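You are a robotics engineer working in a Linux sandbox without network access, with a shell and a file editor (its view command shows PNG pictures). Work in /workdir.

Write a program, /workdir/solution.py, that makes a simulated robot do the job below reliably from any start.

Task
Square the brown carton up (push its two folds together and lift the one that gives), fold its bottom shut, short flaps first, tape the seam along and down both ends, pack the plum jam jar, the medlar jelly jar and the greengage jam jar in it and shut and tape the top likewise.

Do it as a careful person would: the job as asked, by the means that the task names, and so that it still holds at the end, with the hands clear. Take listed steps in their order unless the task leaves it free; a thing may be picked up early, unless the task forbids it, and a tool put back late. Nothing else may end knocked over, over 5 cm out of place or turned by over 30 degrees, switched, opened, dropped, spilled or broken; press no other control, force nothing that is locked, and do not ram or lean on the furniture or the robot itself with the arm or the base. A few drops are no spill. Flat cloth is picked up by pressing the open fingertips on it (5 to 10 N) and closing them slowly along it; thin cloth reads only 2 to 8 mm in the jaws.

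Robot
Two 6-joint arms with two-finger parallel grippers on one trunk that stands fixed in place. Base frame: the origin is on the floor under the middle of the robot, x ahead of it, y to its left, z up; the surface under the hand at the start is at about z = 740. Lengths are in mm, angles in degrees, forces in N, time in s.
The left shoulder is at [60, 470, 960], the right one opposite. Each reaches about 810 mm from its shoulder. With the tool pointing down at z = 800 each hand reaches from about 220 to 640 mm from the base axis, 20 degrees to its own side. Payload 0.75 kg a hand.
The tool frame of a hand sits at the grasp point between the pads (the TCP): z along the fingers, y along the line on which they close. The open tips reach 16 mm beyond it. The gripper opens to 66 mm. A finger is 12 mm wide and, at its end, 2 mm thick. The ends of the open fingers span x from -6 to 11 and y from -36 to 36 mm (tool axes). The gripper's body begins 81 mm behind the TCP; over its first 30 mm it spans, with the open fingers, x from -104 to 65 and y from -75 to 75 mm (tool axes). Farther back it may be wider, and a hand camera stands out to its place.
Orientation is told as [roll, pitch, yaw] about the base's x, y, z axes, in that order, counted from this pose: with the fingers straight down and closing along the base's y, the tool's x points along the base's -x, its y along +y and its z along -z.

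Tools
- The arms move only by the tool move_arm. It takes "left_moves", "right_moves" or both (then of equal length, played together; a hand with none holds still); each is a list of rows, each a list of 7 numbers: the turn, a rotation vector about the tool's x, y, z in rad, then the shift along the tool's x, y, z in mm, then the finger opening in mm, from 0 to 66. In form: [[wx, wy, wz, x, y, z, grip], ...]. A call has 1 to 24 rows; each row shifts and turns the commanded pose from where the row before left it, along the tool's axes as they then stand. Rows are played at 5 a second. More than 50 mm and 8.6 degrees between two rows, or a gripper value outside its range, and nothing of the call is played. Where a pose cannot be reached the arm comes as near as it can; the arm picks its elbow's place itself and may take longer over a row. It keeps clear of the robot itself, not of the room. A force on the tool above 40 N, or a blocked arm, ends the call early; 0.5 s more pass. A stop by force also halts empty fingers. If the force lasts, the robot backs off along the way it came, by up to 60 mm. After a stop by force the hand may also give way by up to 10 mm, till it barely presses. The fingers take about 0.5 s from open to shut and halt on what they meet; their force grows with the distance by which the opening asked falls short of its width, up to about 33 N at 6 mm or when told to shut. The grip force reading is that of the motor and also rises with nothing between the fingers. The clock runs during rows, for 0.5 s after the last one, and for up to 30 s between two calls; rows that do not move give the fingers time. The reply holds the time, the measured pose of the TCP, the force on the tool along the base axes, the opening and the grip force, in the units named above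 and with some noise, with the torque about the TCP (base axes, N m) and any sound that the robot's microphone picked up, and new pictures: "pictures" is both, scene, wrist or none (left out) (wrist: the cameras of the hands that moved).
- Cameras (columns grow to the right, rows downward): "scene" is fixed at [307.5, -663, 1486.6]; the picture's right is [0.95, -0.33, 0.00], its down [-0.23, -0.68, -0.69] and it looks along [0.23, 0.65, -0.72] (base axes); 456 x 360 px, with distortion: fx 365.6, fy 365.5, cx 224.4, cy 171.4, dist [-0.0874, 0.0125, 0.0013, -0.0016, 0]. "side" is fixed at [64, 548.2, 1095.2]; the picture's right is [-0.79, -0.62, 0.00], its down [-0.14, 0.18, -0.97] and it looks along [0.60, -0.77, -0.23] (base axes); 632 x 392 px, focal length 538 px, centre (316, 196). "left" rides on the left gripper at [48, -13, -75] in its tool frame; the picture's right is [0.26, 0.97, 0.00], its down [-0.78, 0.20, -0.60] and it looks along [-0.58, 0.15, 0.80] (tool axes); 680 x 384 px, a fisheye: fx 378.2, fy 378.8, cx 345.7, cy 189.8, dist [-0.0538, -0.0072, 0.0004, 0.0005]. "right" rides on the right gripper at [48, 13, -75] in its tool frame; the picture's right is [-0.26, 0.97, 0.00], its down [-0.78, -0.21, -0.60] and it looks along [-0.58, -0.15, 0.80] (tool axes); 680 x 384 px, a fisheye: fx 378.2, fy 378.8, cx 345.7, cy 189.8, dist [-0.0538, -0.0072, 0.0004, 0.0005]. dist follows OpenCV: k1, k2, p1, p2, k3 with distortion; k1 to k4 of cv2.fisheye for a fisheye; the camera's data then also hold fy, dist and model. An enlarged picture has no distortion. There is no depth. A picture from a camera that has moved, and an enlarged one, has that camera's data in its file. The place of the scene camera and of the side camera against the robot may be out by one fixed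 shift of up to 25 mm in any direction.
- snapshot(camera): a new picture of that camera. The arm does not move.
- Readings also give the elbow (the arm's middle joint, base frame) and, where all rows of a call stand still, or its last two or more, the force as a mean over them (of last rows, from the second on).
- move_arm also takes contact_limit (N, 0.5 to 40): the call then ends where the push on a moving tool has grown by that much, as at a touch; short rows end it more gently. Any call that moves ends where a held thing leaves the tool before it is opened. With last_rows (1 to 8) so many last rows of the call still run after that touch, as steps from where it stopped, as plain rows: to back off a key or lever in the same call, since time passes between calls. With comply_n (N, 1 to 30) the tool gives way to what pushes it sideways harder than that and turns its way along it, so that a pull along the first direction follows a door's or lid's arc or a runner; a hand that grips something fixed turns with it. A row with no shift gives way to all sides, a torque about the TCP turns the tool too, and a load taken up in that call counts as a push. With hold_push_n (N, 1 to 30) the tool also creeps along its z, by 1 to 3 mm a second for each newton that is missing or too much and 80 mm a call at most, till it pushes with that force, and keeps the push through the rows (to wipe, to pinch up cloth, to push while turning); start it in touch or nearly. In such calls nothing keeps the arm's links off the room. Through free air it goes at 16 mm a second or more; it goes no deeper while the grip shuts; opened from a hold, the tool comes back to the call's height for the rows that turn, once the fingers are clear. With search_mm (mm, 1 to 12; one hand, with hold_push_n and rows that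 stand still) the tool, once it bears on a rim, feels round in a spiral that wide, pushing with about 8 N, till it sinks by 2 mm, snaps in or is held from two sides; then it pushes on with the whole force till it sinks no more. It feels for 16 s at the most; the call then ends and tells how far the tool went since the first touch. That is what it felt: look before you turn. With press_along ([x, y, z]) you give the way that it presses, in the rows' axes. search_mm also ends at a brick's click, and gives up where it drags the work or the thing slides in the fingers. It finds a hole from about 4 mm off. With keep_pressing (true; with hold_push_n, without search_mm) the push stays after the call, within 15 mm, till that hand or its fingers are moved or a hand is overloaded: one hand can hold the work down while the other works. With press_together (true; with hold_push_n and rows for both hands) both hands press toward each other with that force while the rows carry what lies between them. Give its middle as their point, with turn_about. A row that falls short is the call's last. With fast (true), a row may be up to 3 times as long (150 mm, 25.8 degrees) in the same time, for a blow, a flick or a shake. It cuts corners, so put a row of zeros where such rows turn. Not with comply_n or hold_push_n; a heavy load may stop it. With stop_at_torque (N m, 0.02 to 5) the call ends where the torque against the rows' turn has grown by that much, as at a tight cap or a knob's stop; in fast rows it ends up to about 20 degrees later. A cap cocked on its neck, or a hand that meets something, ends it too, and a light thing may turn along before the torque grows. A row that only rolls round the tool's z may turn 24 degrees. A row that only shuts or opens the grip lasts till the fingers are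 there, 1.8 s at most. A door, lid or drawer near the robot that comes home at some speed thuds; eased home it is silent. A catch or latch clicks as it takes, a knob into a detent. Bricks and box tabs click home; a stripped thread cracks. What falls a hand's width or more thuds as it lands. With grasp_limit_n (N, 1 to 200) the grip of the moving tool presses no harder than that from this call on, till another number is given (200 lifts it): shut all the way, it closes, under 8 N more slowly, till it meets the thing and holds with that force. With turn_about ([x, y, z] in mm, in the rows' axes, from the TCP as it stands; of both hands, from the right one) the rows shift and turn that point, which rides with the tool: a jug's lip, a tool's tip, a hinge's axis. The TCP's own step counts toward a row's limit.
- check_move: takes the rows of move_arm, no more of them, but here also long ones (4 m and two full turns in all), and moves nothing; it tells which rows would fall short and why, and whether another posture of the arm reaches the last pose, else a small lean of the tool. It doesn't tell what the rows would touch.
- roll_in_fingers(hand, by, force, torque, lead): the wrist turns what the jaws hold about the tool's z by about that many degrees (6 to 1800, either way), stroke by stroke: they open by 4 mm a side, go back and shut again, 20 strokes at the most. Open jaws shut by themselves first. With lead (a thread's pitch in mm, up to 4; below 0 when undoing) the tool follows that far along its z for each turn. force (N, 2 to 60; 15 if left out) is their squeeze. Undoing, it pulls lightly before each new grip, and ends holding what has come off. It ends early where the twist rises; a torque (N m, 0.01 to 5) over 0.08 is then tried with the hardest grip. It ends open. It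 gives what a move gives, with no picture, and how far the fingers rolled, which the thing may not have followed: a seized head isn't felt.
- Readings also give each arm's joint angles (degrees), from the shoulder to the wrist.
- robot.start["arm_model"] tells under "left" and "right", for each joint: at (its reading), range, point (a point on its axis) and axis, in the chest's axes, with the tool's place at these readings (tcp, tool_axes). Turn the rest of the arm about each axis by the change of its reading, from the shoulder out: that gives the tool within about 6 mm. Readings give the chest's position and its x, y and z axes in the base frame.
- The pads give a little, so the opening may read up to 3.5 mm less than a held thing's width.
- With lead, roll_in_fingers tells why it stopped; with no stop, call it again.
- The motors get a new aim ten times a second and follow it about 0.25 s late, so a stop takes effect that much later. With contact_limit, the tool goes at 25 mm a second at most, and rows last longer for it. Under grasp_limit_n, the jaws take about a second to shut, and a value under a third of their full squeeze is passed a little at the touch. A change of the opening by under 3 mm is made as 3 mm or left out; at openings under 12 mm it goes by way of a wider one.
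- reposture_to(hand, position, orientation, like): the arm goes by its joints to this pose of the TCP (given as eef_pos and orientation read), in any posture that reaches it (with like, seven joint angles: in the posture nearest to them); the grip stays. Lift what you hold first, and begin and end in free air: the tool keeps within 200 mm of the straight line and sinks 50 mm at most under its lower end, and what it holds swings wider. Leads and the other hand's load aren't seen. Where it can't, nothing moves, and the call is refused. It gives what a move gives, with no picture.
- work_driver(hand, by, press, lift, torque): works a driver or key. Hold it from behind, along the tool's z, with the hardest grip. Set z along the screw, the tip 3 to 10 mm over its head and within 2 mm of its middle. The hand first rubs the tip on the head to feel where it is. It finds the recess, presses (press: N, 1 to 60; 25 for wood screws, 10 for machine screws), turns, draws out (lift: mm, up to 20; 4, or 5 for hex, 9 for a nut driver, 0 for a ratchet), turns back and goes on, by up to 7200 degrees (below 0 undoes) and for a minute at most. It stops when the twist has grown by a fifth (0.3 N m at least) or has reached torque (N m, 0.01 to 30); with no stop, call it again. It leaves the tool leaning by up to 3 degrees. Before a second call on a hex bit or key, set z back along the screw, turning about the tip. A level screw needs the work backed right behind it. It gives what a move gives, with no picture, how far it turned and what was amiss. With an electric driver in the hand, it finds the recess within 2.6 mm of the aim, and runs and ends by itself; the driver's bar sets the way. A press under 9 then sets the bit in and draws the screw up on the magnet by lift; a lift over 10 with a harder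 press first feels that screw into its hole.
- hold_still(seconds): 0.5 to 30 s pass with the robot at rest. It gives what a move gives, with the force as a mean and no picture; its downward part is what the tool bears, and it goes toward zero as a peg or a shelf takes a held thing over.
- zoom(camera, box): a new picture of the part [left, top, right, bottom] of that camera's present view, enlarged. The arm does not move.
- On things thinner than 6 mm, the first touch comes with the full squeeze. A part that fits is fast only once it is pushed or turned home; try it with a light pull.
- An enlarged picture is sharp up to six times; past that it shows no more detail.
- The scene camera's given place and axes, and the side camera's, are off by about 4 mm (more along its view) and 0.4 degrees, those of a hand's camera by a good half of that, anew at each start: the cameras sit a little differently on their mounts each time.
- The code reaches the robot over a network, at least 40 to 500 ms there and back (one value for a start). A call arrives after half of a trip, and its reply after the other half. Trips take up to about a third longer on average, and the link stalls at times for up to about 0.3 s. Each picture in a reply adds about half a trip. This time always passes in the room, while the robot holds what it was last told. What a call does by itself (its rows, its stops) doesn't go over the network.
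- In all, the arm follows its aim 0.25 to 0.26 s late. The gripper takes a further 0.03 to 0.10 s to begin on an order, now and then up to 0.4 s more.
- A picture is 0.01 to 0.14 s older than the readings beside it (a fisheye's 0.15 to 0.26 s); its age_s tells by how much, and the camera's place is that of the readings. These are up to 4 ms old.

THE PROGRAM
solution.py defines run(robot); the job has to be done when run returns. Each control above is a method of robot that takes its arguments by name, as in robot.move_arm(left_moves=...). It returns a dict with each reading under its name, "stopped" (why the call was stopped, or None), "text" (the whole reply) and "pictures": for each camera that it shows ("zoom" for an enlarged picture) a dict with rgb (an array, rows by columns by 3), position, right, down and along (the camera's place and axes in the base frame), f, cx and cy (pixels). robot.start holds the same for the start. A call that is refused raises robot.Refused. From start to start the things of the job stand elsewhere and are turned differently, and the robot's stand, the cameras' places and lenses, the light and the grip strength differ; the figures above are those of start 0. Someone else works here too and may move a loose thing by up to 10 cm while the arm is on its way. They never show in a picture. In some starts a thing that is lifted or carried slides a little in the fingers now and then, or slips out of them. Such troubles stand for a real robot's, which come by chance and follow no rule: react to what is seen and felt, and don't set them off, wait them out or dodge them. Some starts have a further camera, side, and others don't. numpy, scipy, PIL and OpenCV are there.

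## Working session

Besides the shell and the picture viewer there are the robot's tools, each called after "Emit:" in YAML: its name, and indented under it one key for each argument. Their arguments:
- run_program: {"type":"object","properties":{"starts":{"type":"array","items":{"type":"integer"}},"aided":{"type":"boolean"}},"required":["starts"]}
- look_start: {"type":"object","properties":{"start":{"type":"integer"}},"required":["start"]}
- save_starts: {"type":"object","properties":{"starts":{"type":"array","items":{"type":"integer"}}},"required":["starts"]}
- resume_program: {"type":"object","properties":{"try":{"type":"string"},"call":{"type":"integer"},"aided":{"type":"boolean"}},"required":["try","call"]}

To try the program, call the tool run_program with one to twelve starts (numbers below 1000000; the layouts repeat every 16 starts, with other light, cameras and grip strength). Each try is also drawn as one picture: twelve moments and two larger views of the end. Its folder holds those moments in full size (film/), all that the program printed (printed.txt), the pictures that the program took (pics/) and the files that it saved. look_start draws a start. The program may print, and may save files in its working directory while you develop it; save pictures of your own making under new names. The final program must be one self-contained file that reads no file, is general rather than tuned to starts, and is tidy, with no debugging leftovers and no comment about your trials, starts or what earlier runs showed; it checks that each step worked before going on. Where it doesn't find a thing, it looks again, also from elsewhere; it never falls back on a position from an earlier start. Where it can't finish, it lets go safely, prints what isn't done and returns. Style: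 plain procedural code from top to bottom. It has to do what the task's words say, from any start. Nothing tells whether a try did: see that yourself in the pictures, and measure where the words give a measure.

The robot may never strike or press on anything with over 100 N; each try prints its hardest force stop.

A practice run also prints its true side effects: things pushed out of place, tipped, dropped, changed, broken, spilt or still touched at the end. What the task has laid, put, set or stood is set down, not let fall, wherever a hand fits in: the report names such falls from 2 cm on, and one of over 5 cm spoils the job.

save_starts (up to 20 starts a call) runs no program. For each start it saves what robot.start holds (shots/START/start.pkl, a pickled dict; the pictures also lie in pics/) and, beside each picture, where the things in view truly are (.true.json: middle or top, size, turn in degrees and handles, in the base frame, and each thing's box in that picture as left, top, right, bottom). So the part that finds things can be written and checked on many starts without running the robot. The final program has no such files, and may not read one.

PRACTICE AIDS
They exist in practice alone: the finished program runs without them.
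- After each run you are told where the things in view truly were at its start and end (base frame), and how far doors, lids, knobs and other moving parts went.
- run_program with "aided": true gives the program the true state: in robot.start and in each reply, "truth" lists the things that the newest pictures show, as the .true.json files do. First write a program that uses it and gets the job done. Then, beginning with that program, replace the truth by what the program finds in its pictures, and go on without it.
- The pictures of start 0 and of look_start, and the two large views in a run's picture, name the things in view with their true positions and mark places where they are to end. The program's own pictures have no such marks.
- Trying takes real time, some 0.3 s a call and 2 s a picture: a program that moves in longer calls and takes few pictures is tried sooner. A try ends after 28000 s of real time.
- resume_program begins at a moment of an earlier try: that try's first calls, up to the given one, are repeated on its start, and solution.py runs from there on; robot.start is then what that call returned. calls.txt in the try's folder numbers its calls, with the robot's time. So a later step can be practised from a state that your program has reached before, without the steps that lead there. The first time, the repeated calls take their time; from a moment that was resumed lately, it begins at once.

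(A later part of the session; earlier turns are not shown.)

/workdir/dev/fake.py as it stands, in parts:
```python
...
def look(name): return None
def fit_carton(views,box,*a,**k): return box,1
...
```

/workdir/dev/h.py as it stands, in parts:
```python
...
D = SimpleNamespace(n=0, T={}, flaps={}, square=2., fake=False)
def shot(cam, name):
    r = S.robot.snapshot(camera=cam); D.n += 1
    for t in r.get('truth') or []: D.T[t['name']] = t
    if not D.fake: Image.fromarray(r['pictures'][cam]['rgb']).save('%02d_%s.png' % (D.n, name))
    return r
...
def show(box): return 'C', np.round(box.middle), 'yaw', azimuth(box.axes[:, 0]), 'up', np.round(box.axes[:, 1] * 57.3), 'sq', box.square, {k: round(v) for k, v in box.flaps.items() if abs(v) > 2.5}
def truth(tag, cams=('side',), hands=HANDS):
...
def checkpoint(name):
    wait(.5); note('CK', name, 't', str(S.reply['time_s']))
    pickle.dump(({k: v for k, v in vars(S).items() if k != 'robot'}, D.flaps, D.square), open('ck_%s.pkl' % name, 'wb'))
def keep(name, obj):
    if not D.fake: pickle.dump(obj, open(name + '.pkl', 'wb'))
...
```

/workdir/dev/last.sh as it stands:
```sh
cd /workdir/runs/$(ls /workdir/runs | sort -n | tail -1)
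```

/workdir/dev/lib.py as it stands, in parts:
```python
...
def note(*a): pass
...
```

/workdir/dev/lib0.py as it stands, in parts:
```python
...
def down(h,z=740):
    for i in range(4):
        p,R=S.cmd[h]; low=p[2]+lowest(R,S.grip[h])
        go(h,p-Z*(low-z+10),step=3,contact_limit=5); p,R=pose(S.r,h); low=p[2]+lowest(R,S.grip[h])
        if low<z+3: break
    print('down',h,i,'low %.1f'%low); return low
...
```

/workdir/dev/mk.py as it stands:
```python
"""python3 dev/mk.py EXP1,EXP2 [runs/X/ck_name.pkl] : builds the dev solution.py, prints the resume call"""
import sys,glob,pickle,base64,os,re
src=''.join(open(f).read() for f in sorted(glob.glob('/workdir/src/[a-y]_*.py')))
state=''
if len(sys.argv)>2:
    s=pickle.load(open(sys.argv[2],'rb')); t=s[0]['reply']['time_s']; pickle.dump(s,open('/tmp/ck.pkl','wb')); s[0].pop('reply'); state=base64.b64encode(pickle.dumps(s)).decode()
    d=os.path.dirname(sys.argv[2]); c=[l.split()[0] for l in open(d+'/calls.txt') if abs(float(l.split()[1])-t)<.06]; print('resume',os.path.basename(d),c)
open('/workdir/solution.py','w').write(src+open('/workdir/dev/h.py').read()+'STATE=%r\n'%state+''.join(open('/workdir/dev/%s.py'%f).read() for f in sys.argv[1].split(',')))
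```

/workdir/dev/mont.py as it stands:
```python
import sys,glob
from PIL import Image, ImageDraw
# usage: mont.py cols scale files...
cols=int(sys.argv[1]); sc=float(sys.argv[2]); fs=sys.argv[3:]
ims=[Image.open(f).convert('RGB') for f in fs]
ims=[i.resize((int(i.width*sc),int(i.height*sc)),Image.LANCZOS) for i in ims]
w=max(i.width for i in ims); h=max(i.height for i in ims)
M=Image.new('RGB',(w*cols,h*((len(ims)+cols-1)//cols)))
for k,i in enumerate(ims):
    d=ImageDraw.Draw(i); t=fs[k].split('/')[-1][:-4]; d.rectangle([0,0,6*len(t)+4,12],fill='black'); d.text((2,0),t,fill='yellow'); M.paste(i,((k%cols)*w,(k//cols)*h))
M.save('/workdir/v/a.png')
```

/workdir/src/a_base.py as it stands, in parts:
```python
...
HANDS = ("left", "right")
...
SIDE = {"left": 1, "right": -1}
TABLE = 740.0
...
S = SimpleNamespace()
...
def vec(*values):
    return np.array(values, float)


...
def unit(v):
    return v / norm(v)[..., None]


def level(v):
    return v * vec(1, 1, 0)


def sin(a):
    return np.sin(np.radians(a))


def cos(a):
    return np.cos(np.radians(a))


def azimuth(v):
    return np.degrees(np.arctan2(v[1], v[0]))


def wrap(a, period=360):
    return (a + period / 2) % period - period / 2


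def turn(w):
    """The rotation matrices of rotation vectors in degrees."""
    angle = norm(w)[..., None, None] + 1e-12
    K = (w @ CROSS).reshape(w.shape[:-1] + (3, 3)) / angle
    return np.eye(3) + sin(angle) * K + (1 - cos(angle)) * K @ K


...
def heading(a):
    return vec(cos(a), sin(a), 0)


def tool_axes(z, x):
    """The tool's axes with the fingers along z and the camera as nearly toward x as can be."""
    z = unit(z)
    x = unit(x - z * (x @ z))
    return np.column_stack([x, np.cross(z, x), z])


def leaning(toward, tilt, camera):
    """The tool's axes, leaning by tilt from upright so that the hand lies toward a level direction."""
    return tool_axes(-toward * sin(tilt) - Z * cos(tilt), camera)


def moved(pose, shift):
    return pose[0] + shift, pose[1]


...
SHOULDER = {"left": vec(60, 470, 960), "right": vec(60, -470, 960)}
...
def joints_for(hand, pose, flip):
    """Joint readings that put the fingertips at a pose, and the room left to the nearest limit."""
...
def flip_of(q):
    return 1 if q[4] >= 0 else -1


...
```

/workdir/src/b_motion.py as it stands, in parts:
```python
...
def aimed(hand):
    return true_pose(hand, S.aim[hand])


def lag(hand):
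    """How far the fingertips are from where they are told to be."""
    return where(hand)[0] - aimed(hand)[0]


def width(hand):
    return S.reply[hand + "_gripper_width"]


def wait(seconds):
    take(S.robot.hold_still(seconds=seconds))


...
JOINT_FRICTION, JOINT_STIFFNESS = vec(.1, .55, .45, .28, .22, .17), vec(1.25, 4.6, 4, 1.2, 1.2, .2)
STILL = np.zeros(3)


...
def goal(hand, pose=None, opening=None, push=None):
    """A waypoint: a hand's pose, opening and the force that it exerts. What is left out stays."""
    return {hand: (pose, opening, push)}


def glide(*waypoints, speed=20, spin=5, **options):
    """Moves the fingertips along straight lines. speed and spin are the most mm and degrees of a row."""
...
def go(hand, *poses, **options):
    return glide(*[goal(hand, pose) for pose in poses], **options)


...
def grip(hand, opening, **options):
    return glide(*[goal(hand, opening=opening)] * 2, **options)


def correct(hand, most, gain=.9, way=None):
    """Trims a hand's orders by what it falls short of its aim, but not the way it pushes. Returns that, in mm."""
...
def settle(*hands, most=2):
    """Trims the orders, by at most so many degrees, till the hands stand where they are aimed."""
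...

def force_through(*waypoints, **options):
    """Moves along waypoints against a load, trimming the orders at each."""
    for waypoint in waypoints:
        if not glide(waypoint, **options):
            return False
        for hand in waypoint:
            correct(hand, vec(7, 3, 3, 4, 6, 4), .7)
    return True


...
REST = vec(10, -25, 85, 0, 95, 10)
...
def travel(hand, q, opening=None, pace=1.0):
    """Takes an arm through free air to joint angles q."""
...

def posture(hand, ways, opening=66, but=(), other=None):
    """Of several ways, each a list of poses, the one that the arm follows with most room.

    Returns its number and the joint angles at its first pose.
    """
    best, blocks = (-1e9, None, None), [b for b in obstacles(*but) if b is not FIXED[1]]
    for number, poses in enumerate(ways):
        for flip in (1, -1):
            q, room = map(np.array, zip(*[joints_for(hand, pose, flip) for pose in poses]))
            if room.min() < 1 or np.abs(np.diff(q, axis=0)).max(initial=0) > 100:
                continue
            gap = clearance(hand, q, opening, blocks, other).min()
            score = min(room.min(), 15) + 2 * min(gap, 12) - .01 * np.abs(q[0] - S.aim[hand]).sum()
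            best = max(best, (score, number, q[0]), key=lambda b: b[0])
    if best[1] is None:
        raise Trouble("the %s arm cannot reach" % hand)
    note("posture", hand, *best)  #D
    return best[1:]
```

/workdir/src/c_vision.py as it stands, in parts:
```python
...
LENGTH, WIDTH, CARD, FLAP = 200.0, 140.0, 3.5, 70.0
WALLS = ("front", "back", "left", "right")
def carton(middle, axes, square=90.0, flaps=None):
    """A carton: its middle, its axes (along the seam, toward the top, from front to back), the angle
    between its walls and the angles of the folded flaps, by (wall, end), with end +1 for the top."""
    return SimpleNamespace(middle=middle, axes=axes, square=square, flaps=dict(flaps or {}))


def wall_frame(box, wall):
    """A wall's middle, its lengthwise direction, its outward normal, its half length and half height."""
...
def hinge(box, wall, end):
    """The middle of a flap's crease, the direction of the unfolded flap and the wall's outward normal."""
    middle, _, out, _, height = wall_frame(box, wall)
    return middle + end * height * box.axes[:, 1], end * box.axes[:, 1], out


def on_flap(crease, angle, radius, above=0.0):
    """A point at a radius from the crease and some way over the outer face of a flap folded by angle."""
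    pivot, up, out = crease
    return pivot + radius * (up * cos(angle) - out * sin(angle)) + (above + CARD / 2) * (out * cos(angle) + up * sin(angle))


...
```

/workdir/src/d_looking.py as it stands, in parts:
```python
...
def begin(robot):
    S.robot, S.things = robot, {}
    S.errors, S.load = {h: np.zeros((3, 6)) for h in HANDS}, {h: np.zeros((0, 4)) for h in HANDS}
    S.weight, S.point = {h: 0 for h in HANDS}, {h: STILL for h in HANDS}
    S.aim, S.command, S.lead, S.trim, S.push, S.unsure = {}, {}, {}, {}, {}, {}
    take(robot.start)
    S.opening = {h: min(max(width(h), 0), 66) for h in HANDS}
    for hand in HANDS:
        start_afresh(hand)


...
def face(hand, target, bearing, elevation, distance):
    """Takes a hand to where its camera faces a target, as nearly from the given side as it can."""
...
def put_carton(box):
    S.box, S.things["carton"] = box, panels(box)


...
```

```bash
cd /workdir; cat > src/e_box.py <<'E'


# ---------------------------------------------------------------- the standing carton

WORK_PLACE, WORK_BEARING = vec(378, -85, 0), -22
PACK_PLACE, PACK_BEARING = vec(370, 50, 0), 0
HALF_HEIGHT = 48 + CARD / 2


def seam():
    """The level direction of the seam, away from the robot, and the direction to its left."""
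    along = unit(level(S.box.axes[:, 0]))
    along = along * np.sign(along @ heading(WORK_BEARING))
    return along, np.cross(Z, along)


def upper_flap(side):
    return max(WALLS, key=lambda wall: wall_frame(S.box, wall)[2] @ side), 1 if S.box.axes[2, 1] > 0 else -1


def crease(side):
    return hinge(S.box, *upper_flap(side))


def set_flaps(angle, *sides):
    S.box.flaps.update({upper_flap(side): angle for side in sides})
    put_carton(S.box)


def survey(doubt=8, flap_doubt=6):
    """Looks at the standing carton with both hands and brings its model up to date."""
    along, left = seam()
    flaps = {upper_flap(side): flap_doubt for side in (along, -along, left, -left)}
    for hand in HANDS:
        face(hand, S.box.middle + Z * 40, SIDE[hand] * 100, 55, 330)
    box, share = fit_carton([look(hand) for hand in HANDS], S.box, doubt, flaps)
    note("survey", share, *show(box))  #D
    put_carton(box)


def carry_box(place, bearing, overturn=False):
    """Takes the carton between both hands' fingertips and slides it to a place, or turns it over on the way."""
    box, (along, left) = S.box, seam()
    swing, first = wrap(bearing - azimuth(along)), 0 if overturn else 180
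    start, end = box.middle - Z * 16 * cos(first), place + Z * (TABLE + HALF_HEIGHT + 16)

    def pose(hand, middle, roll, yaw, slant, gap=0):
        W, lean = turn(Z * yaw), 10 * cos(roll)
        out, up = W @ left * SIDE[hand], W @ turn(left * (roll + slant)) @ Z
        return middle + out * (WIDTH / 2 + CARD + 1 + gap), tool_axes(-out * cos(lean) - up * sin(lean), up)

    def way(sense):
        steps = [(start + (end - start) * t, sense * (first + (180 - first) * t), swing * t) for t in np.linspace(0, 1, 13)]
        return steps[:1] + [(level(p) + Z * 905, *rest) for p, *rest in steps] + [(end + Z * 8, *steps[-1][1:])] if overturn else steps

    slants, senses = (0, 18, -18), (1, -1)
    for sense in senses:
        try:
            chosen = {h: posture(h, [[pose(h, *step, slant) for step in way(sense)] for slant in slants], but=["carton"], other=NOWHERE)
                      for h in HANDS}
            break
        except Trouble:
            if sense == senses[-1]:
                raise
    steps = way(sense)

    def both(step, gap=0, force=0):
        return {h: (pose(h, *step, slants[chosen[h][0]], gap), 66, -turn(Z * step[2]) @ left * SIDE[h] * force) for h in HANDS}

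    for hand in HANDS:
        travel(hand, joints_for(hand, both(steps[0], 30)[hand][0], flip_of(chosen[hand][1]))[0], 66)
    glide(both(steps[0], 6))
    settle(*HANDS)
    glide(both(steps[0], 0, 1), both(steps[0], 0, 10), speed=3)
    for step in steps[1:]:
        glide(both(step, 0, 10), speed=10, spin=4)
        for hand in HANDS:
            correct(hand, 2, .6)
    last = steps[-1][1:]
    glide(both((end - Z * 2, *last), 0, 10), speed=3)
    truth("carried")  #D
    slacken(*HANDS)
    glide(both((end, *last)), both((end + Z * 5, *last), 30), speed=6)
    axes = turn(Z * swing) @ turn(left * (180 - first)) @ box.axes
    put_carton(carton(end - Z * 16, axes, box.square, box.flaps))
E
cat > src/g_jars.py <<'E'


# ---------------------------------------------------------------- the jars

JARS = ("plum jam jar", "medlar jelly jar", "greengage jam jar")
JAR_RADIUS, JAR_HEIGHT, JAR_HOLD = 25.5, 64.0, 52.0

# A jar's place in the carton (along the seam, to its left), the hand camera's bearing from the seam and the tool's lean.
SLOTS = ((27, 0, 120, 10), (-20, 38, 290, 15), (-20, -38, 70, 20))


def put_jar(name, foot):
    S.jars[name] = foot
    S.things[name] = [(foot + Z * JAR_HEIGHT / 2, np.eye(3), vec(JAR_RADIUS, JAR_RADIUS, JAR_HEIGHT / 2))]


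def jar_pose(foot, bearing, lean):
    """The pose that holds a jar by its lid, leaning toward the hand's camera."""
    return foot + Z * JAR_HOLD, leaning(heading(bearing), lean, heading(bearing))


def pick_jar(hand, name, lean):
    """Takes a jar by its lid and lifts it off the table."""
    bearings = range(0, 360, 15)
    foot = S.jars[name]
    number, q = posture(hand, [[jar_pose(foot + Z * z, b, lean) for z in (70, 0)] for b in bearings], but=[name])
    travel(hand, q, 66)
    settle(hand)
    locate_jar(hand, name)
    pose = jar_pose(S.jars[name], bearings[number], lean)
    go(hand, moved(pose, Z * 22))
    settle(hand)
    go(hand, pose, speed=8)
    settle(hand)
    grip(hand, 0)
    note(name, "held", width(hand), lag(hand))  #D
    del S.things[name]
    S.load[hand], S.weight[hand] = np.array([[*pose[1].T @ (-Z * z), 28] for z in (12, 28)]), 1.5
    go(hand, moved(pose, Z * 25), speed=8)


def let_go(hand, opening):
    S.load[hand], S.weight[hand], S.point[hand] = NOTHING, 0, STILL
    grip(hand, opening)


def pack_jar(name, slot):
    along, left = seam()
    s, w, bearing, lean = slot
    floor = level(S.box.middle) + Z * (TABLE + 2 * CARD)
    pose = jar_pose(floor + along * s + left * w, azimuth(along) + bearing, lean)
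    inward = (floor - pose[0]) * vec(.3, .3, 0)
    pick_jar("left", name, lean)
    way = [moved(pose, inward + Z * 178), moved(pose, inward + Z * 95), moved(pose, Z * 72), pose]
    travel("left", posture("left", [way], 48, but=["carton"])[1])
    settle("left")
    go("left", *way[1:3], speed=10)
    settle("left")
    go("left", moved(pose, Z * 10), speed=6)
    settle("left")
    go("left", moved(pose, -Z * 2), speed=3)
    truth("in", ("scene",), ["left"])  #D
    let_go("left", 58)
    go("left", way[2], moved(way[1], Z * 40), speed=12)
E
python3 - <<'E'
import re
p='/workdir/src/b_motion.py'; s=open(p).read()
s=s.replace('''def force_through(''','''def slacken(*hands):
    for hand in hands:
        S.trim[hand] = np.zeros(6)


def force_through(''')
s=s.replace("STILL = np.zeros(3)\n","STILL, NOTHING, NOWHERE = np.zeros(3), np.zeros((0, 4)), np.zeros((1, 4))\n")
open(p,'w').write(s)
p='/workdir/src/d_looking.py'; s=open(p).read()
s=s.replace("S.robot, S.things = robot, {}","S.robot, S.things, S.jars = robot, {}, {}").replace("{h: np.zeros((0, 4)) for h in HANDS}","{h: NOTHING for h in HANDS}")
open(p,'w').write(s)
E
cat > dev/y1.py <<'E'
OFF=vec(5,-1.5,0)
def locate_jar(hand,name):
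    if D.fake: return
    v=look(hand); r=shot(hand,'jar'); t=D.T[name]; keep('jar%d'%D.n,(v,t)); put_jar(name,level(vec(*t['centre'])-OFF)+Z*TABLE)
def jars_true():
    note(*[(n[:4],np.round(vec(*D.T[n]['centre'])-OFF-S.box.middle),D.T[n]['tilt']) for n in JARS if n in D.T])
def experiment():
    S.things['gun']=[(vec(444,-445,769),turn(Z*11),vec(154,63,29))]
    for n,p in zip(JARS,((583,200),(338,280),(417,261))): put_jar(n,vec(*p,TABLE))
    carry_box(vec(370,30,0),-5); survey(); truth('moved')
    for n,sl in zip(JARS[1:]+JARS[:1],(SLOTS[1],SLOTS[0],SLOTS[2])):
        pack_jar(n,sl); face('left',S.box.middle,60,85,300); truth('packed',('left',),[]); jars_true()
    checkpoint('packed')
E
python3 dev/mk.py y1 runs/058_start4/ck_upright.pkl; python3 dev/fake.py
```

```text
resume 058_start4 ['399']
posture left -9.4 2 (34 61 74 -84 -75 25)
posture right 36 2 (30 41 140 -31 -84 -16.4)
HIT l greengage jam jar:-1 glide(both(step, 0, 10), speed=10, spin=4)
HIT l greengage jam jar:-1 r carton:-2 glide(both(step, 0, 10), speed=10, spin=4)
HIT l greengage jam jar:-4 r carton:-13 glide(both(step, 0, 10), speed=10, spin=4)
HIT l greengage jam jar:-9 r carton:-24 glide(both(step, 0, 10), speed=10, spin=4)
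HIT l greengage jam jar:-10 r carton:-26 glide(both(step, 0, 10), speed=10, spin=4)
HIT l medlar jelly jar:-5 l greengage jam jar:-9 r carton:-25 glide(both(step, 0, 10), speed=10, spin=4)
HIT l medlar jelly jar:-6 l greengage jam jar:-10 r carton:-25 glide(both((end - Z * 2, *last), 0, 10), speed=3)
HIT l medlar jelly jar:-10 l greengage jam jar:-11 r carton:-26 glide(both((end, *last)), both((end + Z * 5, *last), 30), sp
survey 1 C (370 30 790) yaw 175 up (-1 -0 57) sq 87 fb:90 bb:90 lb:90 rb:90
posture left 38 7 (27 1 128 18.3 40 -62)
medlar jelly jar held 0 (0 -0 0)
posture left 6.7 0 (56 51 23 -3.8 118 156)
HIT l fixed:-2 travel("left", posture("left", [way], 48, but=["carton"])[1]

posture left 38 19 (33 23 94 -5.2 68 139)
greengage jam jar held 0 (0 -0 0)
posture left 36 0 (52 34 54 4 80 -15.3)

posture left 38 14 (33 47 55 -17.1 68 66)
plum jam jar held 0 (-0 0 0)
posture left -6.9 0 (51 34 56 19.9 80 -68)
HIT arms:-5 go("left", *way[1:3], speed=10)
HIT arms:-1 go("left", moved(pose, Z * 10), speed=6)
HIT arms:-8 go("left", way[2], moved(way[1], Z * 40), speed=12)

CK packed t 655.9
```

```bash
cd /workdir; python3 - <<'E'
p='/workdir/src/g_jars.py'; s=open(p).read()
s=s.replace('''    way = [moved(pose, inward + Z * 178), moved(pose, inward + Z * 95), moved(pose, Z * 72), pose]
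''','''    back = turn(np.cross(Z, unit(level(SHOULDER["left"] - floor))) * 10)
    way = [(pose[0] + inward + Z * 178, back @ pose[1]), moved(pose, inward + Z * 95), moved(pose, Z * 72), pose]
''')
s=s.replace('''go("left", way[2], moved(way[1], Z * 40), speed=12)''','''go("left", *way[2::-1], speed=12)''')
s=s.replace('''def pack_jar(''','''def move_jar(hand, name, foot, lean):
    pick_jar(hand, name, lean)
    bearings = range(0, 360, 15)
    number, q = posture(hand, [[jar_pose(foot + Z * z, b, lean) for z in (25, 0)] for b in bearings], 48)
    pose = jar_pose(foot, bearings[number], lean)
    travel(hand, q)
    settle(hand)
    go(hand, moved(pose, -Z * 3), speed=4)
    let_go(hand, 66)
    go(hand, moved(pose, Z * 50))
    put_jar(name, foot)


def pack_jar(''')
open(p,'w').write(s)
p='/workdir/src/b_motion.py'; s=open(p).read()
s=s.replace('''def posture(''','''def rest(*hands):
    for hand in hands:
        travel(hand, REST)


def posture(''')
open(p,'w').write(s)
p='/workdir/src/e_box.py'; s=open(p).read()
s=s.replace("[(level(p) + Z * 905, *rest) for p, *rest in steps]","[(level(p) + Z * 905, *angles) for p, *angles in steps]")
open(p,'w').write(s)
p='/workdir/dev/y1.py'; s=open(p).read()
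s=s.replace("    carry_box(vec(370,30,0),-5); survey(); truth('moved')","    move_jar('left',JARS[1],vec(480,400,TABLE),15); move_jar('left',JARS[2],vec(540,320,TABLE),15); checkpoint('parked')\n    carry_box(PACK_PLACE,PACK_BEARING); survey(); truth('moved'); rest('right')")
open(p,'w').write(s)
E
python3 dev/mk.py y1 runs/058_start4/ck_upright.pkl; python3 dev/fake.py | grep -v "r carton"
```

```text
resume 058_start4 ['399']
posture left 37 7 (27 1 128 18.3 40 -62)
medlar jelly jar held 0 (0 -0 0)
posture left 38 9 (4.3 19.8 111 17.3 36 -54)
posture left 39 7 (24 13.7 110 17.4 45 -63)
greengage jam jar held 0 (0 0 0)
posture left 38 8 (12.4 32 90 16.3 47 -59)
CK parked t 655.9
posture left 18.2 2 (34 61 74 -84 -75 25)
posture right 36 2 (30 41 140 -31 -84 -16.4)
survey 1 C (370 50 790) yaw 180 up (-1 -0 57) sq 87 fb:90 bb:90 lb:90 rb:90
posture left 37 7 (2.1 18.3 103 19.2 53 -85)
medlar jelly jar held 0 (0 0 0)
posture left 32 0 (54 31 58 -2.3 93 162)

posture left 37 20 (19.4 40 65 -4.7 81 138)
greengage jam jar held 0 (0 -0 0)
posture left 37 0 (51 21 76 4 61 -12.3)

posture left 38 14 (33 47 55 -17.1 68 66)
plum jam jar held 0 (-0 0 0)
posture left 37 0 (49 22 78 22 60 -71)

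CK packed t 655.9
```

Emit:
resume_program:
  try: "058_start4"
  call: 399
  aided: true

```text
start 4: the program ran to its end; ended at 910 s after 153 calls; force stops 0; side effects: none; picture: runs/059_start4/film.png
truly, at the start (base frame, mm): brown carton middle [395.0, 4.0, 742.0], turned -79.0 degrees; plum jam jar middle [576.0, 185.0, 772.0], turned -12.0 degrees; brown carton inside top [353.0, -4.0, 813.0], turned -79.0 degrees; medlar jelly jar middle [343.0, 278.0, 772.0], turned -140.0 degrees; greengage jam jar middle [433.0, 246.0, 772.0], turned 154.0 degrees; brown carton left bottom flap middle [310.0, 18.0, 748.0], turned to 0.0 degrees (shut 90.0, open 0.0); brown carton front bottom flap middle [312.0, -12.0, 742.0], turned to 0.0 degrees (shut 90.0, open 0.0); brown carton left wall middle [389.0, 33.0, 748.0], turned to 2.0 degrees (shut 90.0, open 0.0); brown carton back bottom flap middle [339.0, -149.0, 751.0], turned to 0.0 degrees (shut 90.0, open 0.0); brown carton back wall middle [421.0, -134.0, 751.0], turned to 178.0 degrees (shut 90.0, open 0.0); brown carton left top flap middle [467.0, 49.0, 748.0], turned to 0.0 degrees (shut 90.0, open 0.0); brown carton front top flap middle [477.0, 20.0, 742.0], turned to 0.0 degrees (shut 90.0, open 0.0); brown carton right bottom flap middle [348.0, -178.0, 744.0], turned to -0.0 degrees (shut 90.0, open 0.0); brown carton right wall middle [427.0, -163.0, 744.0], turned to 2.0 degrees (shut 90.0, open 0.0); brown carton back top flap middle [503.0, -118.0, 751.0], turned to 0.0 degrees (shut 90.0, open 0.0); brown carton right top flap middle [505.0, -148.0, 744.0], turned to -0.0 degrees (shut 90.0, open 0.0)
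truly, at the end (base frame, mm): brown carton middle [377.0, -23.0, 790.0], turned 180.0 degrees; plum jam jar middle [359.0, 12.0, 778.0], turned -149.0 degrees; medlar jelly jar middle [357.0, 87.0, 778.0], turned 77.0 degrees; greengage jam jar middle [398.0, 48.0, 778.0], turned -2.0 degrees; brown carton back top flap middle [372.0, 120.0, 874.0], turned to 0.8 degrees (shut 90.0, open 0.0); brown carton front top flap middle [377.0, -22.0, 874.0], turned to 0.9 degrees (shut 90.0, open 0.0); brown carton left top flap middle [477.0, 49.0, 870.0], turned to 0.0 degrees (shut 90.0, open 0.0); brown carton right top flap middle [273.0, 49.0, 870.0], turned to -0.0 degrees (shut 90.0, open 0.0); brown carton back wall middle [372.0, 121.0, 790.0], turned to 92.4 degrees (shut 90.0, open 0.0); brown carton left wall middle [477.0, 49.0, 790.0], turned to 87.6 degrees (shut 90.0, open 0.0); brown carton right wall middle [273.0, 49.0, 790.0], turned to 87.6 degrees (shut 90.0, open 0.0); brown carton left bottom flap middle [441.0, 48.0, 746.0], turned to 89.8 degrees (shut 90.0, open 0.0); brown carton back bottom flap middle [372.0, 85.0, 742.0], turned to 90.2 degrees (shut 90.0, open 0.0); brown carton front bottom flap middle [377.0, 13.0, 742.0], turned to 90.1 degrees (shut 90.0, open 0.0); brown carton right bottom flap middle [309.0, 50.0, 746.0], turned to 89.8 degrees (shut 90.0, open 0.0); leaflet middle [754.0, -100.0, 873.0], turned -90.0 degrees
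truly, parts that move: brown carton left bottom flap turns from 90 (shut) to 0 (open) degrees: 0 at the start, 0 to 90 on the way, 89.8 at the end; brown carton front bottom flap turns from 90 (shut) to 0 (open) degrees: 0 at the start, 0 to 90.3 on the way, 90.1 at the end; brown carton left wall turns from 90 (shut) to 0 (open) degrees: 2 at the start, 2 to 87.6 on the way, 87.6 at the end; brown carton back bottom flap turns from 90 (shut) to 0 (open) degrees: 0 at the start, 0 to 90.3 on the way, 90.2 at the end; brown carton back wall turns from 90 (shut) to 0 (open) degrees: 178 at the start, 92.4 to 178 on the way, 92.4 at the end; brown carton left top flap turns from 90 (shut) to 0 (open) degrees: 0 at the start, 0 to 0 on the way, 0 at the end; brown carton front top flap turns from 90 (shut) to 0 (open) degrees: 0 at the start, 0 to 1 on the way, 0.9 at the end; brown carton right bottom flap turns from 90 (shut) to 0 (open) degrees: -0 at the start, -0 to 90 on the way, 89.8 at the end
```

```bash
cd /workdir; . dev/last.sh; pwd; cat log.txt; ls *.png
```

```text
/workdir/runs/059_start4
posture left 37 7 (27 1 128 18.3 40 -62)
medlar jelly jar held 47 (2.3 -1.8 0.84)
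posture left 38 9 (4.3 19.8 111 17.3 36 -54)
posture left 39 7 (24 13.7 110 17.4 45 -63)
greengage jam jar held 48 (-1.2 -0.25 -0.05)
posture left 38 8 (12.4 32 90 16.3 47 -59)
CK parked t 705.2
posture left 18.2 2 (34 61 74 -84 -75 25)
posture right 36 2 (30 41 140 -31 -84 -16.4)
carried C (375 48 790) yaw 180 up (0 -0 57) sq 88 fb:90 bb:90 lb:90 rb:90 L (1 -2 4) (-1 13 7) 66 R (2 -2 3) (-2 -17 7) 66
survey 0.99 C (370 48 792) yaw -179 up (-1 -0 57) sq 88 fb:90 bb:90 lb:90 rb:90
moved C (375 49 790) yaw 180 up (-0 -0 57) sq 88 fb:90 bb:90 lb:90 rb:90 L (-0 -2 1) (1 -0 -2) 66 R (1 -1 -3) (2 2 -2) 66
posture left 37 7 (2.1 18.3 103 19.2 53 -85)
medlar jelly jar held 49 (-1.2 0.72 -1.5)
posture left 31 0 (54 32 57 -2.2 94 163)
in C (375 49 790) yaw 180 up (-0 0 57) sq 88 fb:90 bb:90 lb:90 rb:90 L (1 -1 -0) (1 -0 -1) 49
packed C (375 49 790) yaw 180 up (-0 -0 57) sq 88 fb:90 bb:90 lb:90 rb:90
(plum (213 151 -20) 0) (medl (-18 40 -14) 6) (gree (172 273 -20) 0)
posture left 37 20 (19.4 40 65 -4.7 81 138)
greengage jam jar held 49 (0.02 -0.06 -0.34)
posture left 37 0 (51 22 76 3.8 61 -11.6)
in C (375 49 790) yaw 180 up (-0 -0 57) sq 88 fb:90 bb:90 lb:90 rb:90 L (0 -1 2) (1 0 3) 48
packed C (375 49 790) yaw 180 up (-0 -0 57) sq 88 fb:90 bb:90 lb:90 rb:90
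(plum (213 151 -20) 0) (medl (-18 40 -14) 6) (gree (23 1 -14) 8)
posture left 38 14 (33 47 55 -17.1 68 66)
plum jam jar held 49 (-0.47 -0.31 -1.3)
posture left 37 0 (49 22 77 22 60 -70)
in C (375 49 790) yaw 180 up (-0 0 57) sq 88 fb:90 bb:90 lb:90 rb:90 L (0 2 -0) (1 -1 -0) 49
packed C (375 49 790) yaw 180 up (-0 -0 57) sq 88 fb:90 bb:90 lb:90 rb:90
(plum (-16 -35 -14) 6) (medl (-18 40 -14) 6) (gree (23 1 -14) 8)
CK packed t 909.5
01_jar.png
02_jar.png
03_carried.png
04_moved.png
05_jar.png
06_in.png
07_packed.png
08_jar.png
09_in.png
10_packed.png
11_jar.png
12_in.png
13_packed.png
film.png
```

```bash
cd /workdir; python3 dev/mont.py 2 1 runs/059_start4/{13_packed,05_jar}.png
cat > src/f_flaps.py <<'E'


# ---------------------------------------------------------------- folding the flaps

def fold_short_flaps(most):
    """Pushes both short flaps over at once with the shut fingertips, so that the carton stays where it is."""
    along, left = seam()
    out = {"right": along, "left": -along}
    creases = {hand: crease(out[hand]) for hand in HANDS}
    axes = {"right": leaning(heading(azimuth(along) - 20), 28, left), "left": leaning(-along, 36, left)}

    def pose(hand, angle, above):
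        return on_flap(creases[hand], angle, 54 - angle / 16, above) - left * 8, axes[hand]

    def both(angle, above):
        return {hand: (pose(hand, angle, above), 0, None) for hand in HANDS}

    for hand in HANDS:
        way = [moved(pose(hand, 0, 30), Z * 20), pose(hand, 0, 0), pose(hand, most, 0)]
        travel(hand, posture(hand, [way], 0, but=["carton"])[1], 0)
    glide(both(0, 14))
    settle(*HANDS)
    force_through(*[both(angle, 2) for angle in np.linspace(0, most, 11)], speed=6)
    force_through(*[both(most, 1)] * 2)
    truth("short held")  #D
    return both
E
cat > dev/y2.py <<'E'
def experiment():
    carry_box(WORK_PLACE,WORK_BEARING); survey(); truth('moved'); checkpoint('back')
    both=fold_short_flaps(106); checkpoint('held')
    for hold in(1,30,120):
        for k in range((hold+29)//30): wait(min(hold,30))
        truth('held%d'%hold); T=dict(S.trim); slacken(*HANDS)
        glide(*[both(a,2) for a in(90,70,50,40)],speed=8); truth('rel'); wait(10); truth('rel10')
        force_through(*[both(a,2) for a in(50,70,90,100,106,106,106)],speed=6)
E
python3 dev/mk.py y2 runs/059_start4/ck_packed.pkl; python3 dev/fake.py | grep -v "l carton"
```

```text
resume 059_start4 ['552']
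posture left 18.4 2 (24 44 122 -63 -76 -7.6)
posture right 36 2 (37 47 110 -53 -68 3.8)
survey 1 C (378 -85 790) yaw 158 up (-1 0 57) sq 88 fb:90 bb:90 lb:90 rb:90
CK back t 909.5
posture left 37 0 (81 29 84 -37 52 -13.9)
posture right 33 0 (26 52 37 29 98 146)
CK held t 909.5
```

View /workdir/v/a.png

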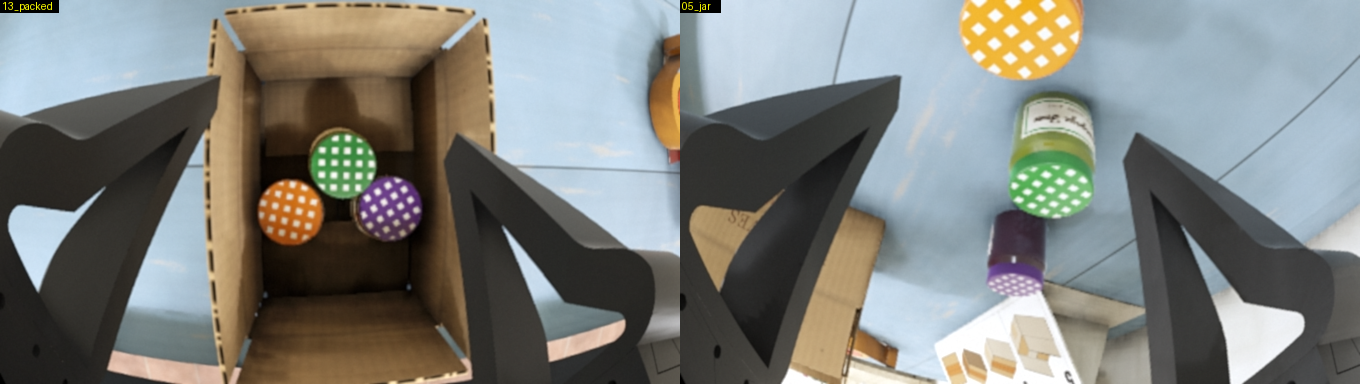

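Emit:
resume_program:
  try: "059_start4"
  call: 552
  aided: true

```text
start 4: the program ran to its end; ended at 1230 s after 102 calls; force stops 0; side effects: jam carton left top is still touched; jam carton right top is still touched; picture: runs/060_start4/film.png
truly, at the start (base frame, mm): brown carton middle [395.0, 4.0, 742.0], turned -79.0 degrees; plum jam jar middle [576.0, 185.0, 772.0], turned -12.0 degrees; brown carton inside top [353.0, -4.0, 813.0], turned -79.0 degrees; medlar jelly jar middle [343.0, 278.0, 772.0], turned -140.0 degrees; greengage jam jar middle [433.0, 246.0, 772.0], turned 154.0 degrees; brown carton left bottom flap middle [310.0, 18.0, 748.0], turned to 0.0 degrees (shut 90.0, open 0.0); brown carton front bottom flap middle [312.0, -12.0, 742.0], turned to 0.0 degrees (shut 90.0, open 0.0); brown carton left wall middle [389.0, 33.0, 748.0], turned to 2.0 degrees (shut 90.0, open 0.0); brown carton back bottom flap middle [339.0, -149.0, 751.0], turned to 0.0 degrees (shut 90.0, open 0.0); brown carton back wall middle [421.0, -134.0, 751.0], turned to 178.0 degrees (shut 90.0, open 0.0); brown carton left top flap middle [467.0, 49.0, 748.0], turned to 0.0 degrees (shut 90.0, open 0.0); brown carton front top flap middle [477.0, 20.0, 742.0], turned to 0.0 degrees (shut 90.0, open 0.0); brown carton right bottom flap middle [348.0, -178.0, 744.0], turned to -0.0 degrees (shut 90.0, open 0.0); brown carton right wall middle [427.0, -163.0, 744.0], turned to 2.0 degrees (shut 90.0, open 0.0); brown carton back top flap middle [503.0, -118.0, 751.0], turned to 0.0 degrees (shut 90.0, open 0.0); brown carton right top flap middle [505.0, -148.0, 744.0], turned to -0.0 degrees (shut 90.0, open 0.0)
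truly, at the end (base frame, mm): brown carton middle [359.0, -152.0, 790.0], turned 158.0 degrees; plum jam jar middle [356.0, -113.0, 778.0], turned -171.0 degrees; medlar jelly jar middle [382.0, -43.0, 778.0], turned 55.0 degrees; greengage jam jar middle [405.0, -94.0, 778.0], turned -23.0 degrees; brown carton right top flap middle [322.0, -58.0, 826.0], turned to 102.8 degrees (shut 90.0, open 0.0); brown carton left top flap middle [446.0, -111.0, 826.0], turned to 103.2 degrees (shut 90.0, open 0.0); brown carton right wall middle [290.0, -46.0, 790.0], turned to 87.7 degrees (shut 90.0, open 0.0); brown carton left wall middle [478.0, -123.0, 790.0], turned to 87.6 degrees (shut 90.0, open 0.0); brown carton front top flap middle [360.0, -152.0, 874.0], turned to 0.9 degrees (shut 90.0, open 0.0); brown carton right bottom flap middle [323.0, -59.0, 745.0], turned to 89.7 degrees (shut 90.0, open 0.0); brown carton left bottom flap middle [445.0, -111.0, 745.0], turned to 89.7 degrees (shut 90.0, open 0.0); brown carton back top flap middle [409.0, -18.0, 874.0], turned to 0.7 degrees (shut 90.0, open 0.0); brown carton back wall middle [409.0, -17.0, 790.0], turned to 92.3 degrees (shut 90.0, open 0.0); brown carton front bottom flap middle [373.0, -119.0, 742.0], turned to 90.0 degrees (shut 90.0, open 0.0); leaflet middle [754.0, -100.0, 873.0], turned -90.0 degrees; red tape gun middle [449.0, -447.0, 769.0], turned 11.0 degrees
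truly, parts that move: brown carton left bottom flap turns from 90 (shut) to 0 (open) degrees: 0 at the start, 0 to 89.9 on the way, 89.7 at the end; brown carton front bottom flap turns from 90 (shut) to 0 (open) degrees: 0 at the start, 0 to 90.2 on the way, 90 at the end; brown carton left wall turns from 90 (shut) to 0 (open) degrees: 2 at the start, 2 to 87.7 on the way, 87.6 at the end; brown carton back bottom flap turns from 90 (shut) to 0 (open) degrees: 0 at the start, 0 to 90.2 on the way, 90 at the end; brown carton back wall turns from 90 (shut) to 0 (open) degrees: 178 at the start, 92.3 to 178 on the way, 92.3 at the end; brown carton left top flap turns from 90 (shut) to 0 (open) degrees: 0 at the start, 0 to 106.8 on the way, 103.2 at the end; brown carton front top flap turns from 90 (shut) to 0 (open) degrees: 0 at the start, 0 to 0.9 on the way, 0.9 at the end; brown carton right bottom flap turns from 90 (shut) to 0 (open) degrees: -0 at the start, -0 to 89.9 on the way, 89.7 at the end
```

```bash
cd /workdir; . dev/last.sh; pwd; sed 's/fb:90 bb:90 lb:90 rb:90//' log.txt; ls *.png | tr '\n' ' '
```

```text
/workdir/runs/060_start4
posture left 18.4 2 (24 44 122 -63 -76 -7.6)
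posture right 36 2 (37 47 110 -53 -68 3.8)
carried C (384 -85 790) yaw 158 up (-0 -0 57) sq 88  L (2 -0 2) (3 10 6) 66 R (-1 -1 -0) (-2 -9 6) 65
survey 0.95 C (379 -86 791) yaw 158 up (-1 0 57) sq 88 
moved C (384 -85 790) yaw 158 up (-0 -0 57) sq 88  L (-0 1 -4) (2 -4 -2) 66 R (-1 1 -1) (1 1 -2) 66
CK back t 970.1
posture left 37 0 (81 29 83 -36 52 -14.4)
posture right 33 0 (26 53 35 29 99 146)
short held C (384 -85 790) yaw 158 up (-0 -0 57) sq 88  rt:105 lt:107 L (2 2 -1) (-0 3 2) 0 R (-4 3 -2) (-1 1 3) 0
CK held t 1005.7
held1 C (384 -85 790) yaw 158 up (-0 -0 57) sq 88  rt:104 lt:107 L (2 1 1) (1 0 2) 0 R (-4 3 -2) (1 3 5) 0
rel C (384 -85 790) yaw 158 up (0 -0 57) sq 88  rt:60 lt:62 L (-0 0 -7) (2 -7 -2) 0 R (0 0 1) (-6 -3 0) 0
rel10 C (384 -85 790) yaw 158 up (0 -0 57) sq 88  rt:60 lt:62 L (-1 1 -6) (1 -4 -1) 0 R (1 0 1) (-4 -2 0) 0
held30 C (384 -85 790) yaw 158 up (-0 -0 57) sq 88  rt:97 lt:105 L (2 -1 4) (1 -0 1) 0 R (0 1 -1) (-2 -0 2) 0
rel C (384 -85 790) yaw 158 up (-0 -0 57) sq 88  rt:61 lt:62 L (-1 1 -8) (2 -7 -2) 0 R (1 -2 1) (-6 -3 0) 0
rel10 C (384 -85 790) yaw 158 up (-0 -0 57) sq 88  rt:61 lt:62 L (-1 2 -6) (1 -5 -2) 0 R (2 -2 1) (-4 -3 1) 0
held120 C (384 -85 790) yaw 158 up (0 -0 57) sq 88  rt:107 lt:101 L (0 2 -3) (0 0 5) 0 R (-2 0 2) (-1 0 2) 0
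rel C (384 -85 790) yaw 158 up (0 -0 57) sq 88  rt:64 lt:63 L (-1 0 -8) (2 -8 -1) 0 R (-0 -2 -2) (-5 -2 -1) 0
rel10 C (384 -85 790) yaw 158 up (0 -0 57) sq 88  rt:64 lt:63 L (-2 1 -6) (2 -5 -2) 0 R (1 -1 2) (-6 -3 -0) 0
01_carried.png 02_moved.png 03_short held.png 04_held1.png 05_rel.png 06_rel10.png 07_held30.png 08_rel.png 09_rel10.png 10_held120.png 11_rel.png 12_rel10.png film.png 
```

```bash
cd /workdir; head -14 runs/043_start4/log.txt | cut -c1-220; head -12 runs/037_start4/log.txt | cut -c1-220; ls -l --time-style=full-iso runs/059_start4/solution.py runs/060_start4/{solution.py,01_carried.png,12_rel10.png,log.txt} dev/y2.py dev/y1.py| cut -c30-
```

```text
posture right 10.6 0 (48 9.6 88 8.3 67 162)
down C (362 -86 859) yaw -21 up (-0 -0 -57) sq 87 lb:90 rb:90 L (3 -1 -1) (1 0 1) 66 R (1 3 4) (1 0 6) 46
posture left 38 1 (36 32 73 49 66 -3)
p0 C (362 -87 859) yaw -21 up (-0 -0 -57) sq 87 lb:92 rb:91 L (1 2 -0) (-6 5 0) 66 R (0 1 -0) (-1 0 4) 46
p30 C (362 -91 859) yaw -22 up (0 0 -57) sq 87 bb:14 lb:94 rb:94 L (11 7 3) (-3 12 2) 65 R (1 -3 -3) (-2 -5 2) 46
p60 C (361 -93 860) yaw -21 up (0 1 -57) sq 88 bb:49 lb:97 rb:97 L (8 3 3) (6 8 5) 65 R (-1 -6 -6) (-3 -6 3) 47
p90 C (359 -94 859) yaw -19.8 up (0 0 -57) sq 88 bb:90 lb:97 rb:97 ft:3 L (-5 -3 -0) (2 7 10) 66 R (-1 -7 -6) (-4 -7 3) 47
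pushed C (359 -94 859) yaw -19.7 up (0 0 -57) sq 88 bb:91 lb:97 rb:97 ft:3 L (-6 -3 -2) (1 6 5) 66 R (-1 -7 -7) (-4 -4 4) 47
posture right 37 0 (36 -16.3 131 41 33 124)
p0 C (353 -97 862) yaw -21 up (-1 -2 -57) sq 89 fb:12 bb:88 lb:90 rb:90 L (-11 -7 4) (-0 7 4) 66 R (2 -3 -1) (-4 -7 1) 0
p30 C (360 -92 862) yaw -21 up (-1 -3 -57) sq 89 fb:33 bb:90 lb:90 rb:90 bt:5 L (-3 -2 0) (-7 11 9) 66 R (1 -1 -0) (-3 -8 1) 0
p60 C (363 -87 861) yaw -21 up (-1 -3 -57) sq 87 fb:60 bb:90 lb:90 rb:90 bt:10 L (3 2 0) (1 4 10) 66 R (1 1 2) (-3 -10 5) 0
p90 C (362 -91 858) yaw -21 up (-0 -0 -57) sq 87 fb:90 bb:89 lb:90 rb:90 bt:11 L (-1 -0 -1) (1 1 4) 66 R (-2 2 1) (1 -2 6) 0
pushed C (361 -92 859) yaw -21 up (-0 -0 -57) sq 87 fb:90 bb:89 lb:90 rb:90 bt:10 L (-2 -1 -0) (1 2 4) 66 R (-2 2 2) (-0 0 9) 0
posture left 14.3 0 (54 35 48 9.5 82 146)
in C (372 -33 859) yaw 3.6 up (-0 -0 -57) sq 87 lb:79 rb:79 L (-1 2 4) (1 -1 2) 38
open C (370 -34 859) yaw 3.6 up (-0 -0 -57) sq 87 lb:78 rb:76 L (-1 1 6) (-2 1 10) 54
down C (370 -36 859) yaw 3.5 up (-0 -0 -57) sq 87 lb:86 rb:84 ft:4 L (-0 -3 16) (0 -0 10) 52
posture right 21 0 (29 6 106 49 55 96)
r30 C (374 -31 859) yaw 4.2 up (0 -0 -57) sq 87 fb:16 lb:90 rb:89 L (3 4 6) (-1 5 5) 50 R (13 -13 -0) (-3 -8 1) 0
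r60 C (374 -30 859) yaw 4.1 up (0 0 -57) sq 87 fb:43 lb:92 rb:91 L (4 6 4) (-1 3 3) 50 R (15 -10 7) (-1 -8 4) 0
r90 C (374 -30 859) yaw 4.2 up (0 0 -57) sq 87 fb:78 lb:92 rb:91 L (4 5 4) (-0 1 3) 50 R (14 -5 11) (4 0 8) 0
press C (371 -32 859) yaw 3.5 up (-0 -0 -57) sq 87 fb:90 lb:93 rb:91 L (0 3 3) (0 2 3) 50 R (8 -0 11) (4 3 8) 0
leftout C (371 -32 859) yaw 3.5 up (-0 -0 -57) sq 87 fb:90 lb:91 rb:91 L (1 2 -3) (-3 3 -2) 40 R (8 -0 10) (4 2 9) 0
posture left 37 0 (40 8.7 103 44 42 107)
l30 C (371 -33 859) yaw 3.5 up (-0 0 -57) sq 87 fb:90 bb:23 lb:91 rb:91 L (11 10 3) (-4 10 1) 0 R (8 -2 10) (1 -3 11) 0
90 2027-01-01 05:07:11.135025591 +0000 dev/y1.py
78 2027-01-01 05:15:59.868610773 +0000 dev/y2.py
71 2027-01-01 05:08:12.592540629 +0000 runs/059_start4/solution.py
60 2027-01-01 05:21:48.460625476 +0000 runs/060_start4/01_carried.png
63 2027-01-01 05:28:40.648642862 +0000 runs/060_start4/12_rel10.png
53 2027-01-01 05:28:40.652642862 +0000 runs/060_start4/log.txt
80 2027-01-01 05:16:29.291241296 +0000 runs/060_start4/solution.py
```

```bash
cd /workdir; cat > src/f_flaps.py <<'E'


# ---------------------------------------------------------------- folding the flaps

def short_pusher(hand, angle, above=2):
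    """The pose in which shut fingertips bear on a short flap: the right's on the far one, the left's on the near one."""
    along, left = seam()
    if hand == "right":
        out, aside, axes = along, -8, leaning(heading(azimuth(along) - 20), 28, left)
    else:
        out, aside, axes = -along, 12, leaning(-along, 40, left)
    return on_flap(crease(out), angle, 54 - angle / 14, above) + left * aside, axes


def fold_short_flaps(most):
    """Pushes both short flaps over at once, so that the carton stays where it is, and creases them."""
    def both(angle, above=2):
        return {hand: (short_pusher(hand, angle, above), 0, None) for hand in HANDS}

    for hand in HANDS:
        way = [moved(short_pusher(hand, 0, 30), Z * 20), short_pusher(hand, 0), short_pusher(hand, most)]
        travel(hand, posture(hand, [way], 0, but=["carton"])[1], 0)
    glide(both(0, 14))
    settle(*HANDS)
    force_through(*map(both, np.linspace(0, most, 11)), both(most, 1), both(most, 1), speed=6)
    truth("short held")  #D
    force_through(both(94))
    slacken("right")
    go("right", short_pusher("right", 55, 8), moved(short_pusher("right", 55, 8), Z * 50), speed=10)


def holder(tilt, s, height):
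    """The right hand's pose in the gap between the short flaps, leaning toward the far one by tilt."""
    along, left = seam()
    axes = turn(left * tilt) @ leaning(-left, 15 - .7 * tilt, left)
    return S.box.middle + along * s - left * 22 + Z * (44.5 + height), axes


def wedge_short_flaps():
    """The back of a right finger lays the far flap down again. Spread between both edges, the fingers keep both down."""
    along, left = seam()
    set_flaps(92, -along)
    set_flaps(60, along)
    way = [holder(26, -5, 100), holder(26, -5, -12), holder(0, 0, -12)]
    travel("right", posture("right", [way], 30, but=["carton"])[1], 28)
    go("right", holder(26, -5, 22))
    settle("right")
    for tilt, height, opening in ((26, 5, 28), (26, -4, 28), (26, -12, 28), (20, -12, 38), (13, -12, 48), (6, -12, 54), (0, -12, 66)):
        force_through(goal("right", holder(tilt, -5 * (tilt > 10), height), opening, along * tilt / 12) | goal("left"), speed=4, spin=3)
        truth("wedge %d %d" % (tilt, height))  #D
    slacken("left")
    go("left", short_pusher("left", 90, 12), moved(short_pusher("left", 90, 12), Z * 45 - along * 45), speed=10)
    truth("wedged")  #D
    set_flaps(90, along, -along)


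def fold_long_flaps():
    """The left hand folds the left flap and backs that wall with its other finger, while the right one folds the right flap."""
    along, left = seam()

    def fork(angle, above, axes):
        return on_flap(crease(left), angle, 46, above) + unit(left - Z) * 33, axes

    def pusher(angle, above):
        return on_flap(crease(-left), angle, 54, above), leaning(-left, 42, left)

    choices = [leaning(left, 45, camera) for camera in (along, -along)]
    ways = [[moved(fork(0, 30, axes), Z * 20), fork(0, 0, axes), fork(90, 0, axes)] for axes in choices]
    number, q = posture("left", ways, but=["carton"])
    travel("left", q, 66)
    go("left", fork(0, 15, choices[number]))
    settle("left")
    force_through(*[goal("left", fork(min(angle, 90), 1, choices[number])) for angle in range(0, 111, 10)], speed=6)
    truth("left long")  #D
    set_flaps(90, left)
    slacken("right")
    grip("right", 36)
    go("right", holder(0, 0, 85))
    travel("right", posture("right", [[moved(pusher(0, 35), Z * 20), pusher(0, 0), pusher(90, 0)]], 0, but=["carton"])[1], 0)
    go("right", pusher(0, 15))
    settle("right")
    force_through(*[goal("right", pusher(min(angle, 90), 1.5)) | goal("left") for angle in range(0, 111, 10)], speed=6)
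    truth("right long")  #D
    slacken(*HANDS)
    glide({hand: (moved(aimed(hand), Z * 60 + left * SIDE[hand] * 45), None, None) for hand in HANDS})
    set_flaps(50, left, -left)
    set_flaps(88, along, -along)
E
cat > dev/y3.py <<'E'
def experiment():
    fold_short_flaps(105); wedge_short_flaps(); fold_long_flaps(); survey(); truth('shut'); checkpoint('shut')
E
python3 dev/mk.py y3 runs/060_start4/ck_back.pkl; python3 dev/fake.py
```

```text
resume 060_start4 ['590']
posture left 37 0 (81 26 91 -44 48 -7.8)
posture right 33 0 (26 53 35 29 99 146)
HIT r carton:-4 force_through(*map(both, np.linspace(0, most, 11)), both(mos
HIT l carton:-8 r carton:-7 force_through(*map(both, np.linspace(0, most, 11)), both(mos
HIT l carton:-9 r carton:-7 force_through(*map(both, np.linspace(0, most, 11)), both(mos
HIT l carton:-9 r carton:-7 force_through(*map(both, np.linspace(0, most, 11)), both(mos
HIT r carton:-4 force_through(both(94))
posture right 39 0 (39 36 61 24 96 154)
posture left 31 0 (35 39 75 -128 -67 -11.2)
posture right 34 0 (32 -3.9 134 63 25 98)
HIT r carton:-6 force_through(*[goal("right", pusher(min(angle, 90), 1.5)) |
HIT r carton:-6 force_through(*[goal("right", pusher(min(angle, 90), 1.5)) |
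HIT r carton:-6 force_through(*[goal("right", pusher(min(angle, 90), 1.5)) |
survey 1 C (379 -86 791) yaw 158 up (-1 0 57) sq 88 fb:90 bb:90 lb:90 rb:90 ft:50 bt:50 lt:88 rt:88
CK shut t 970.1
```

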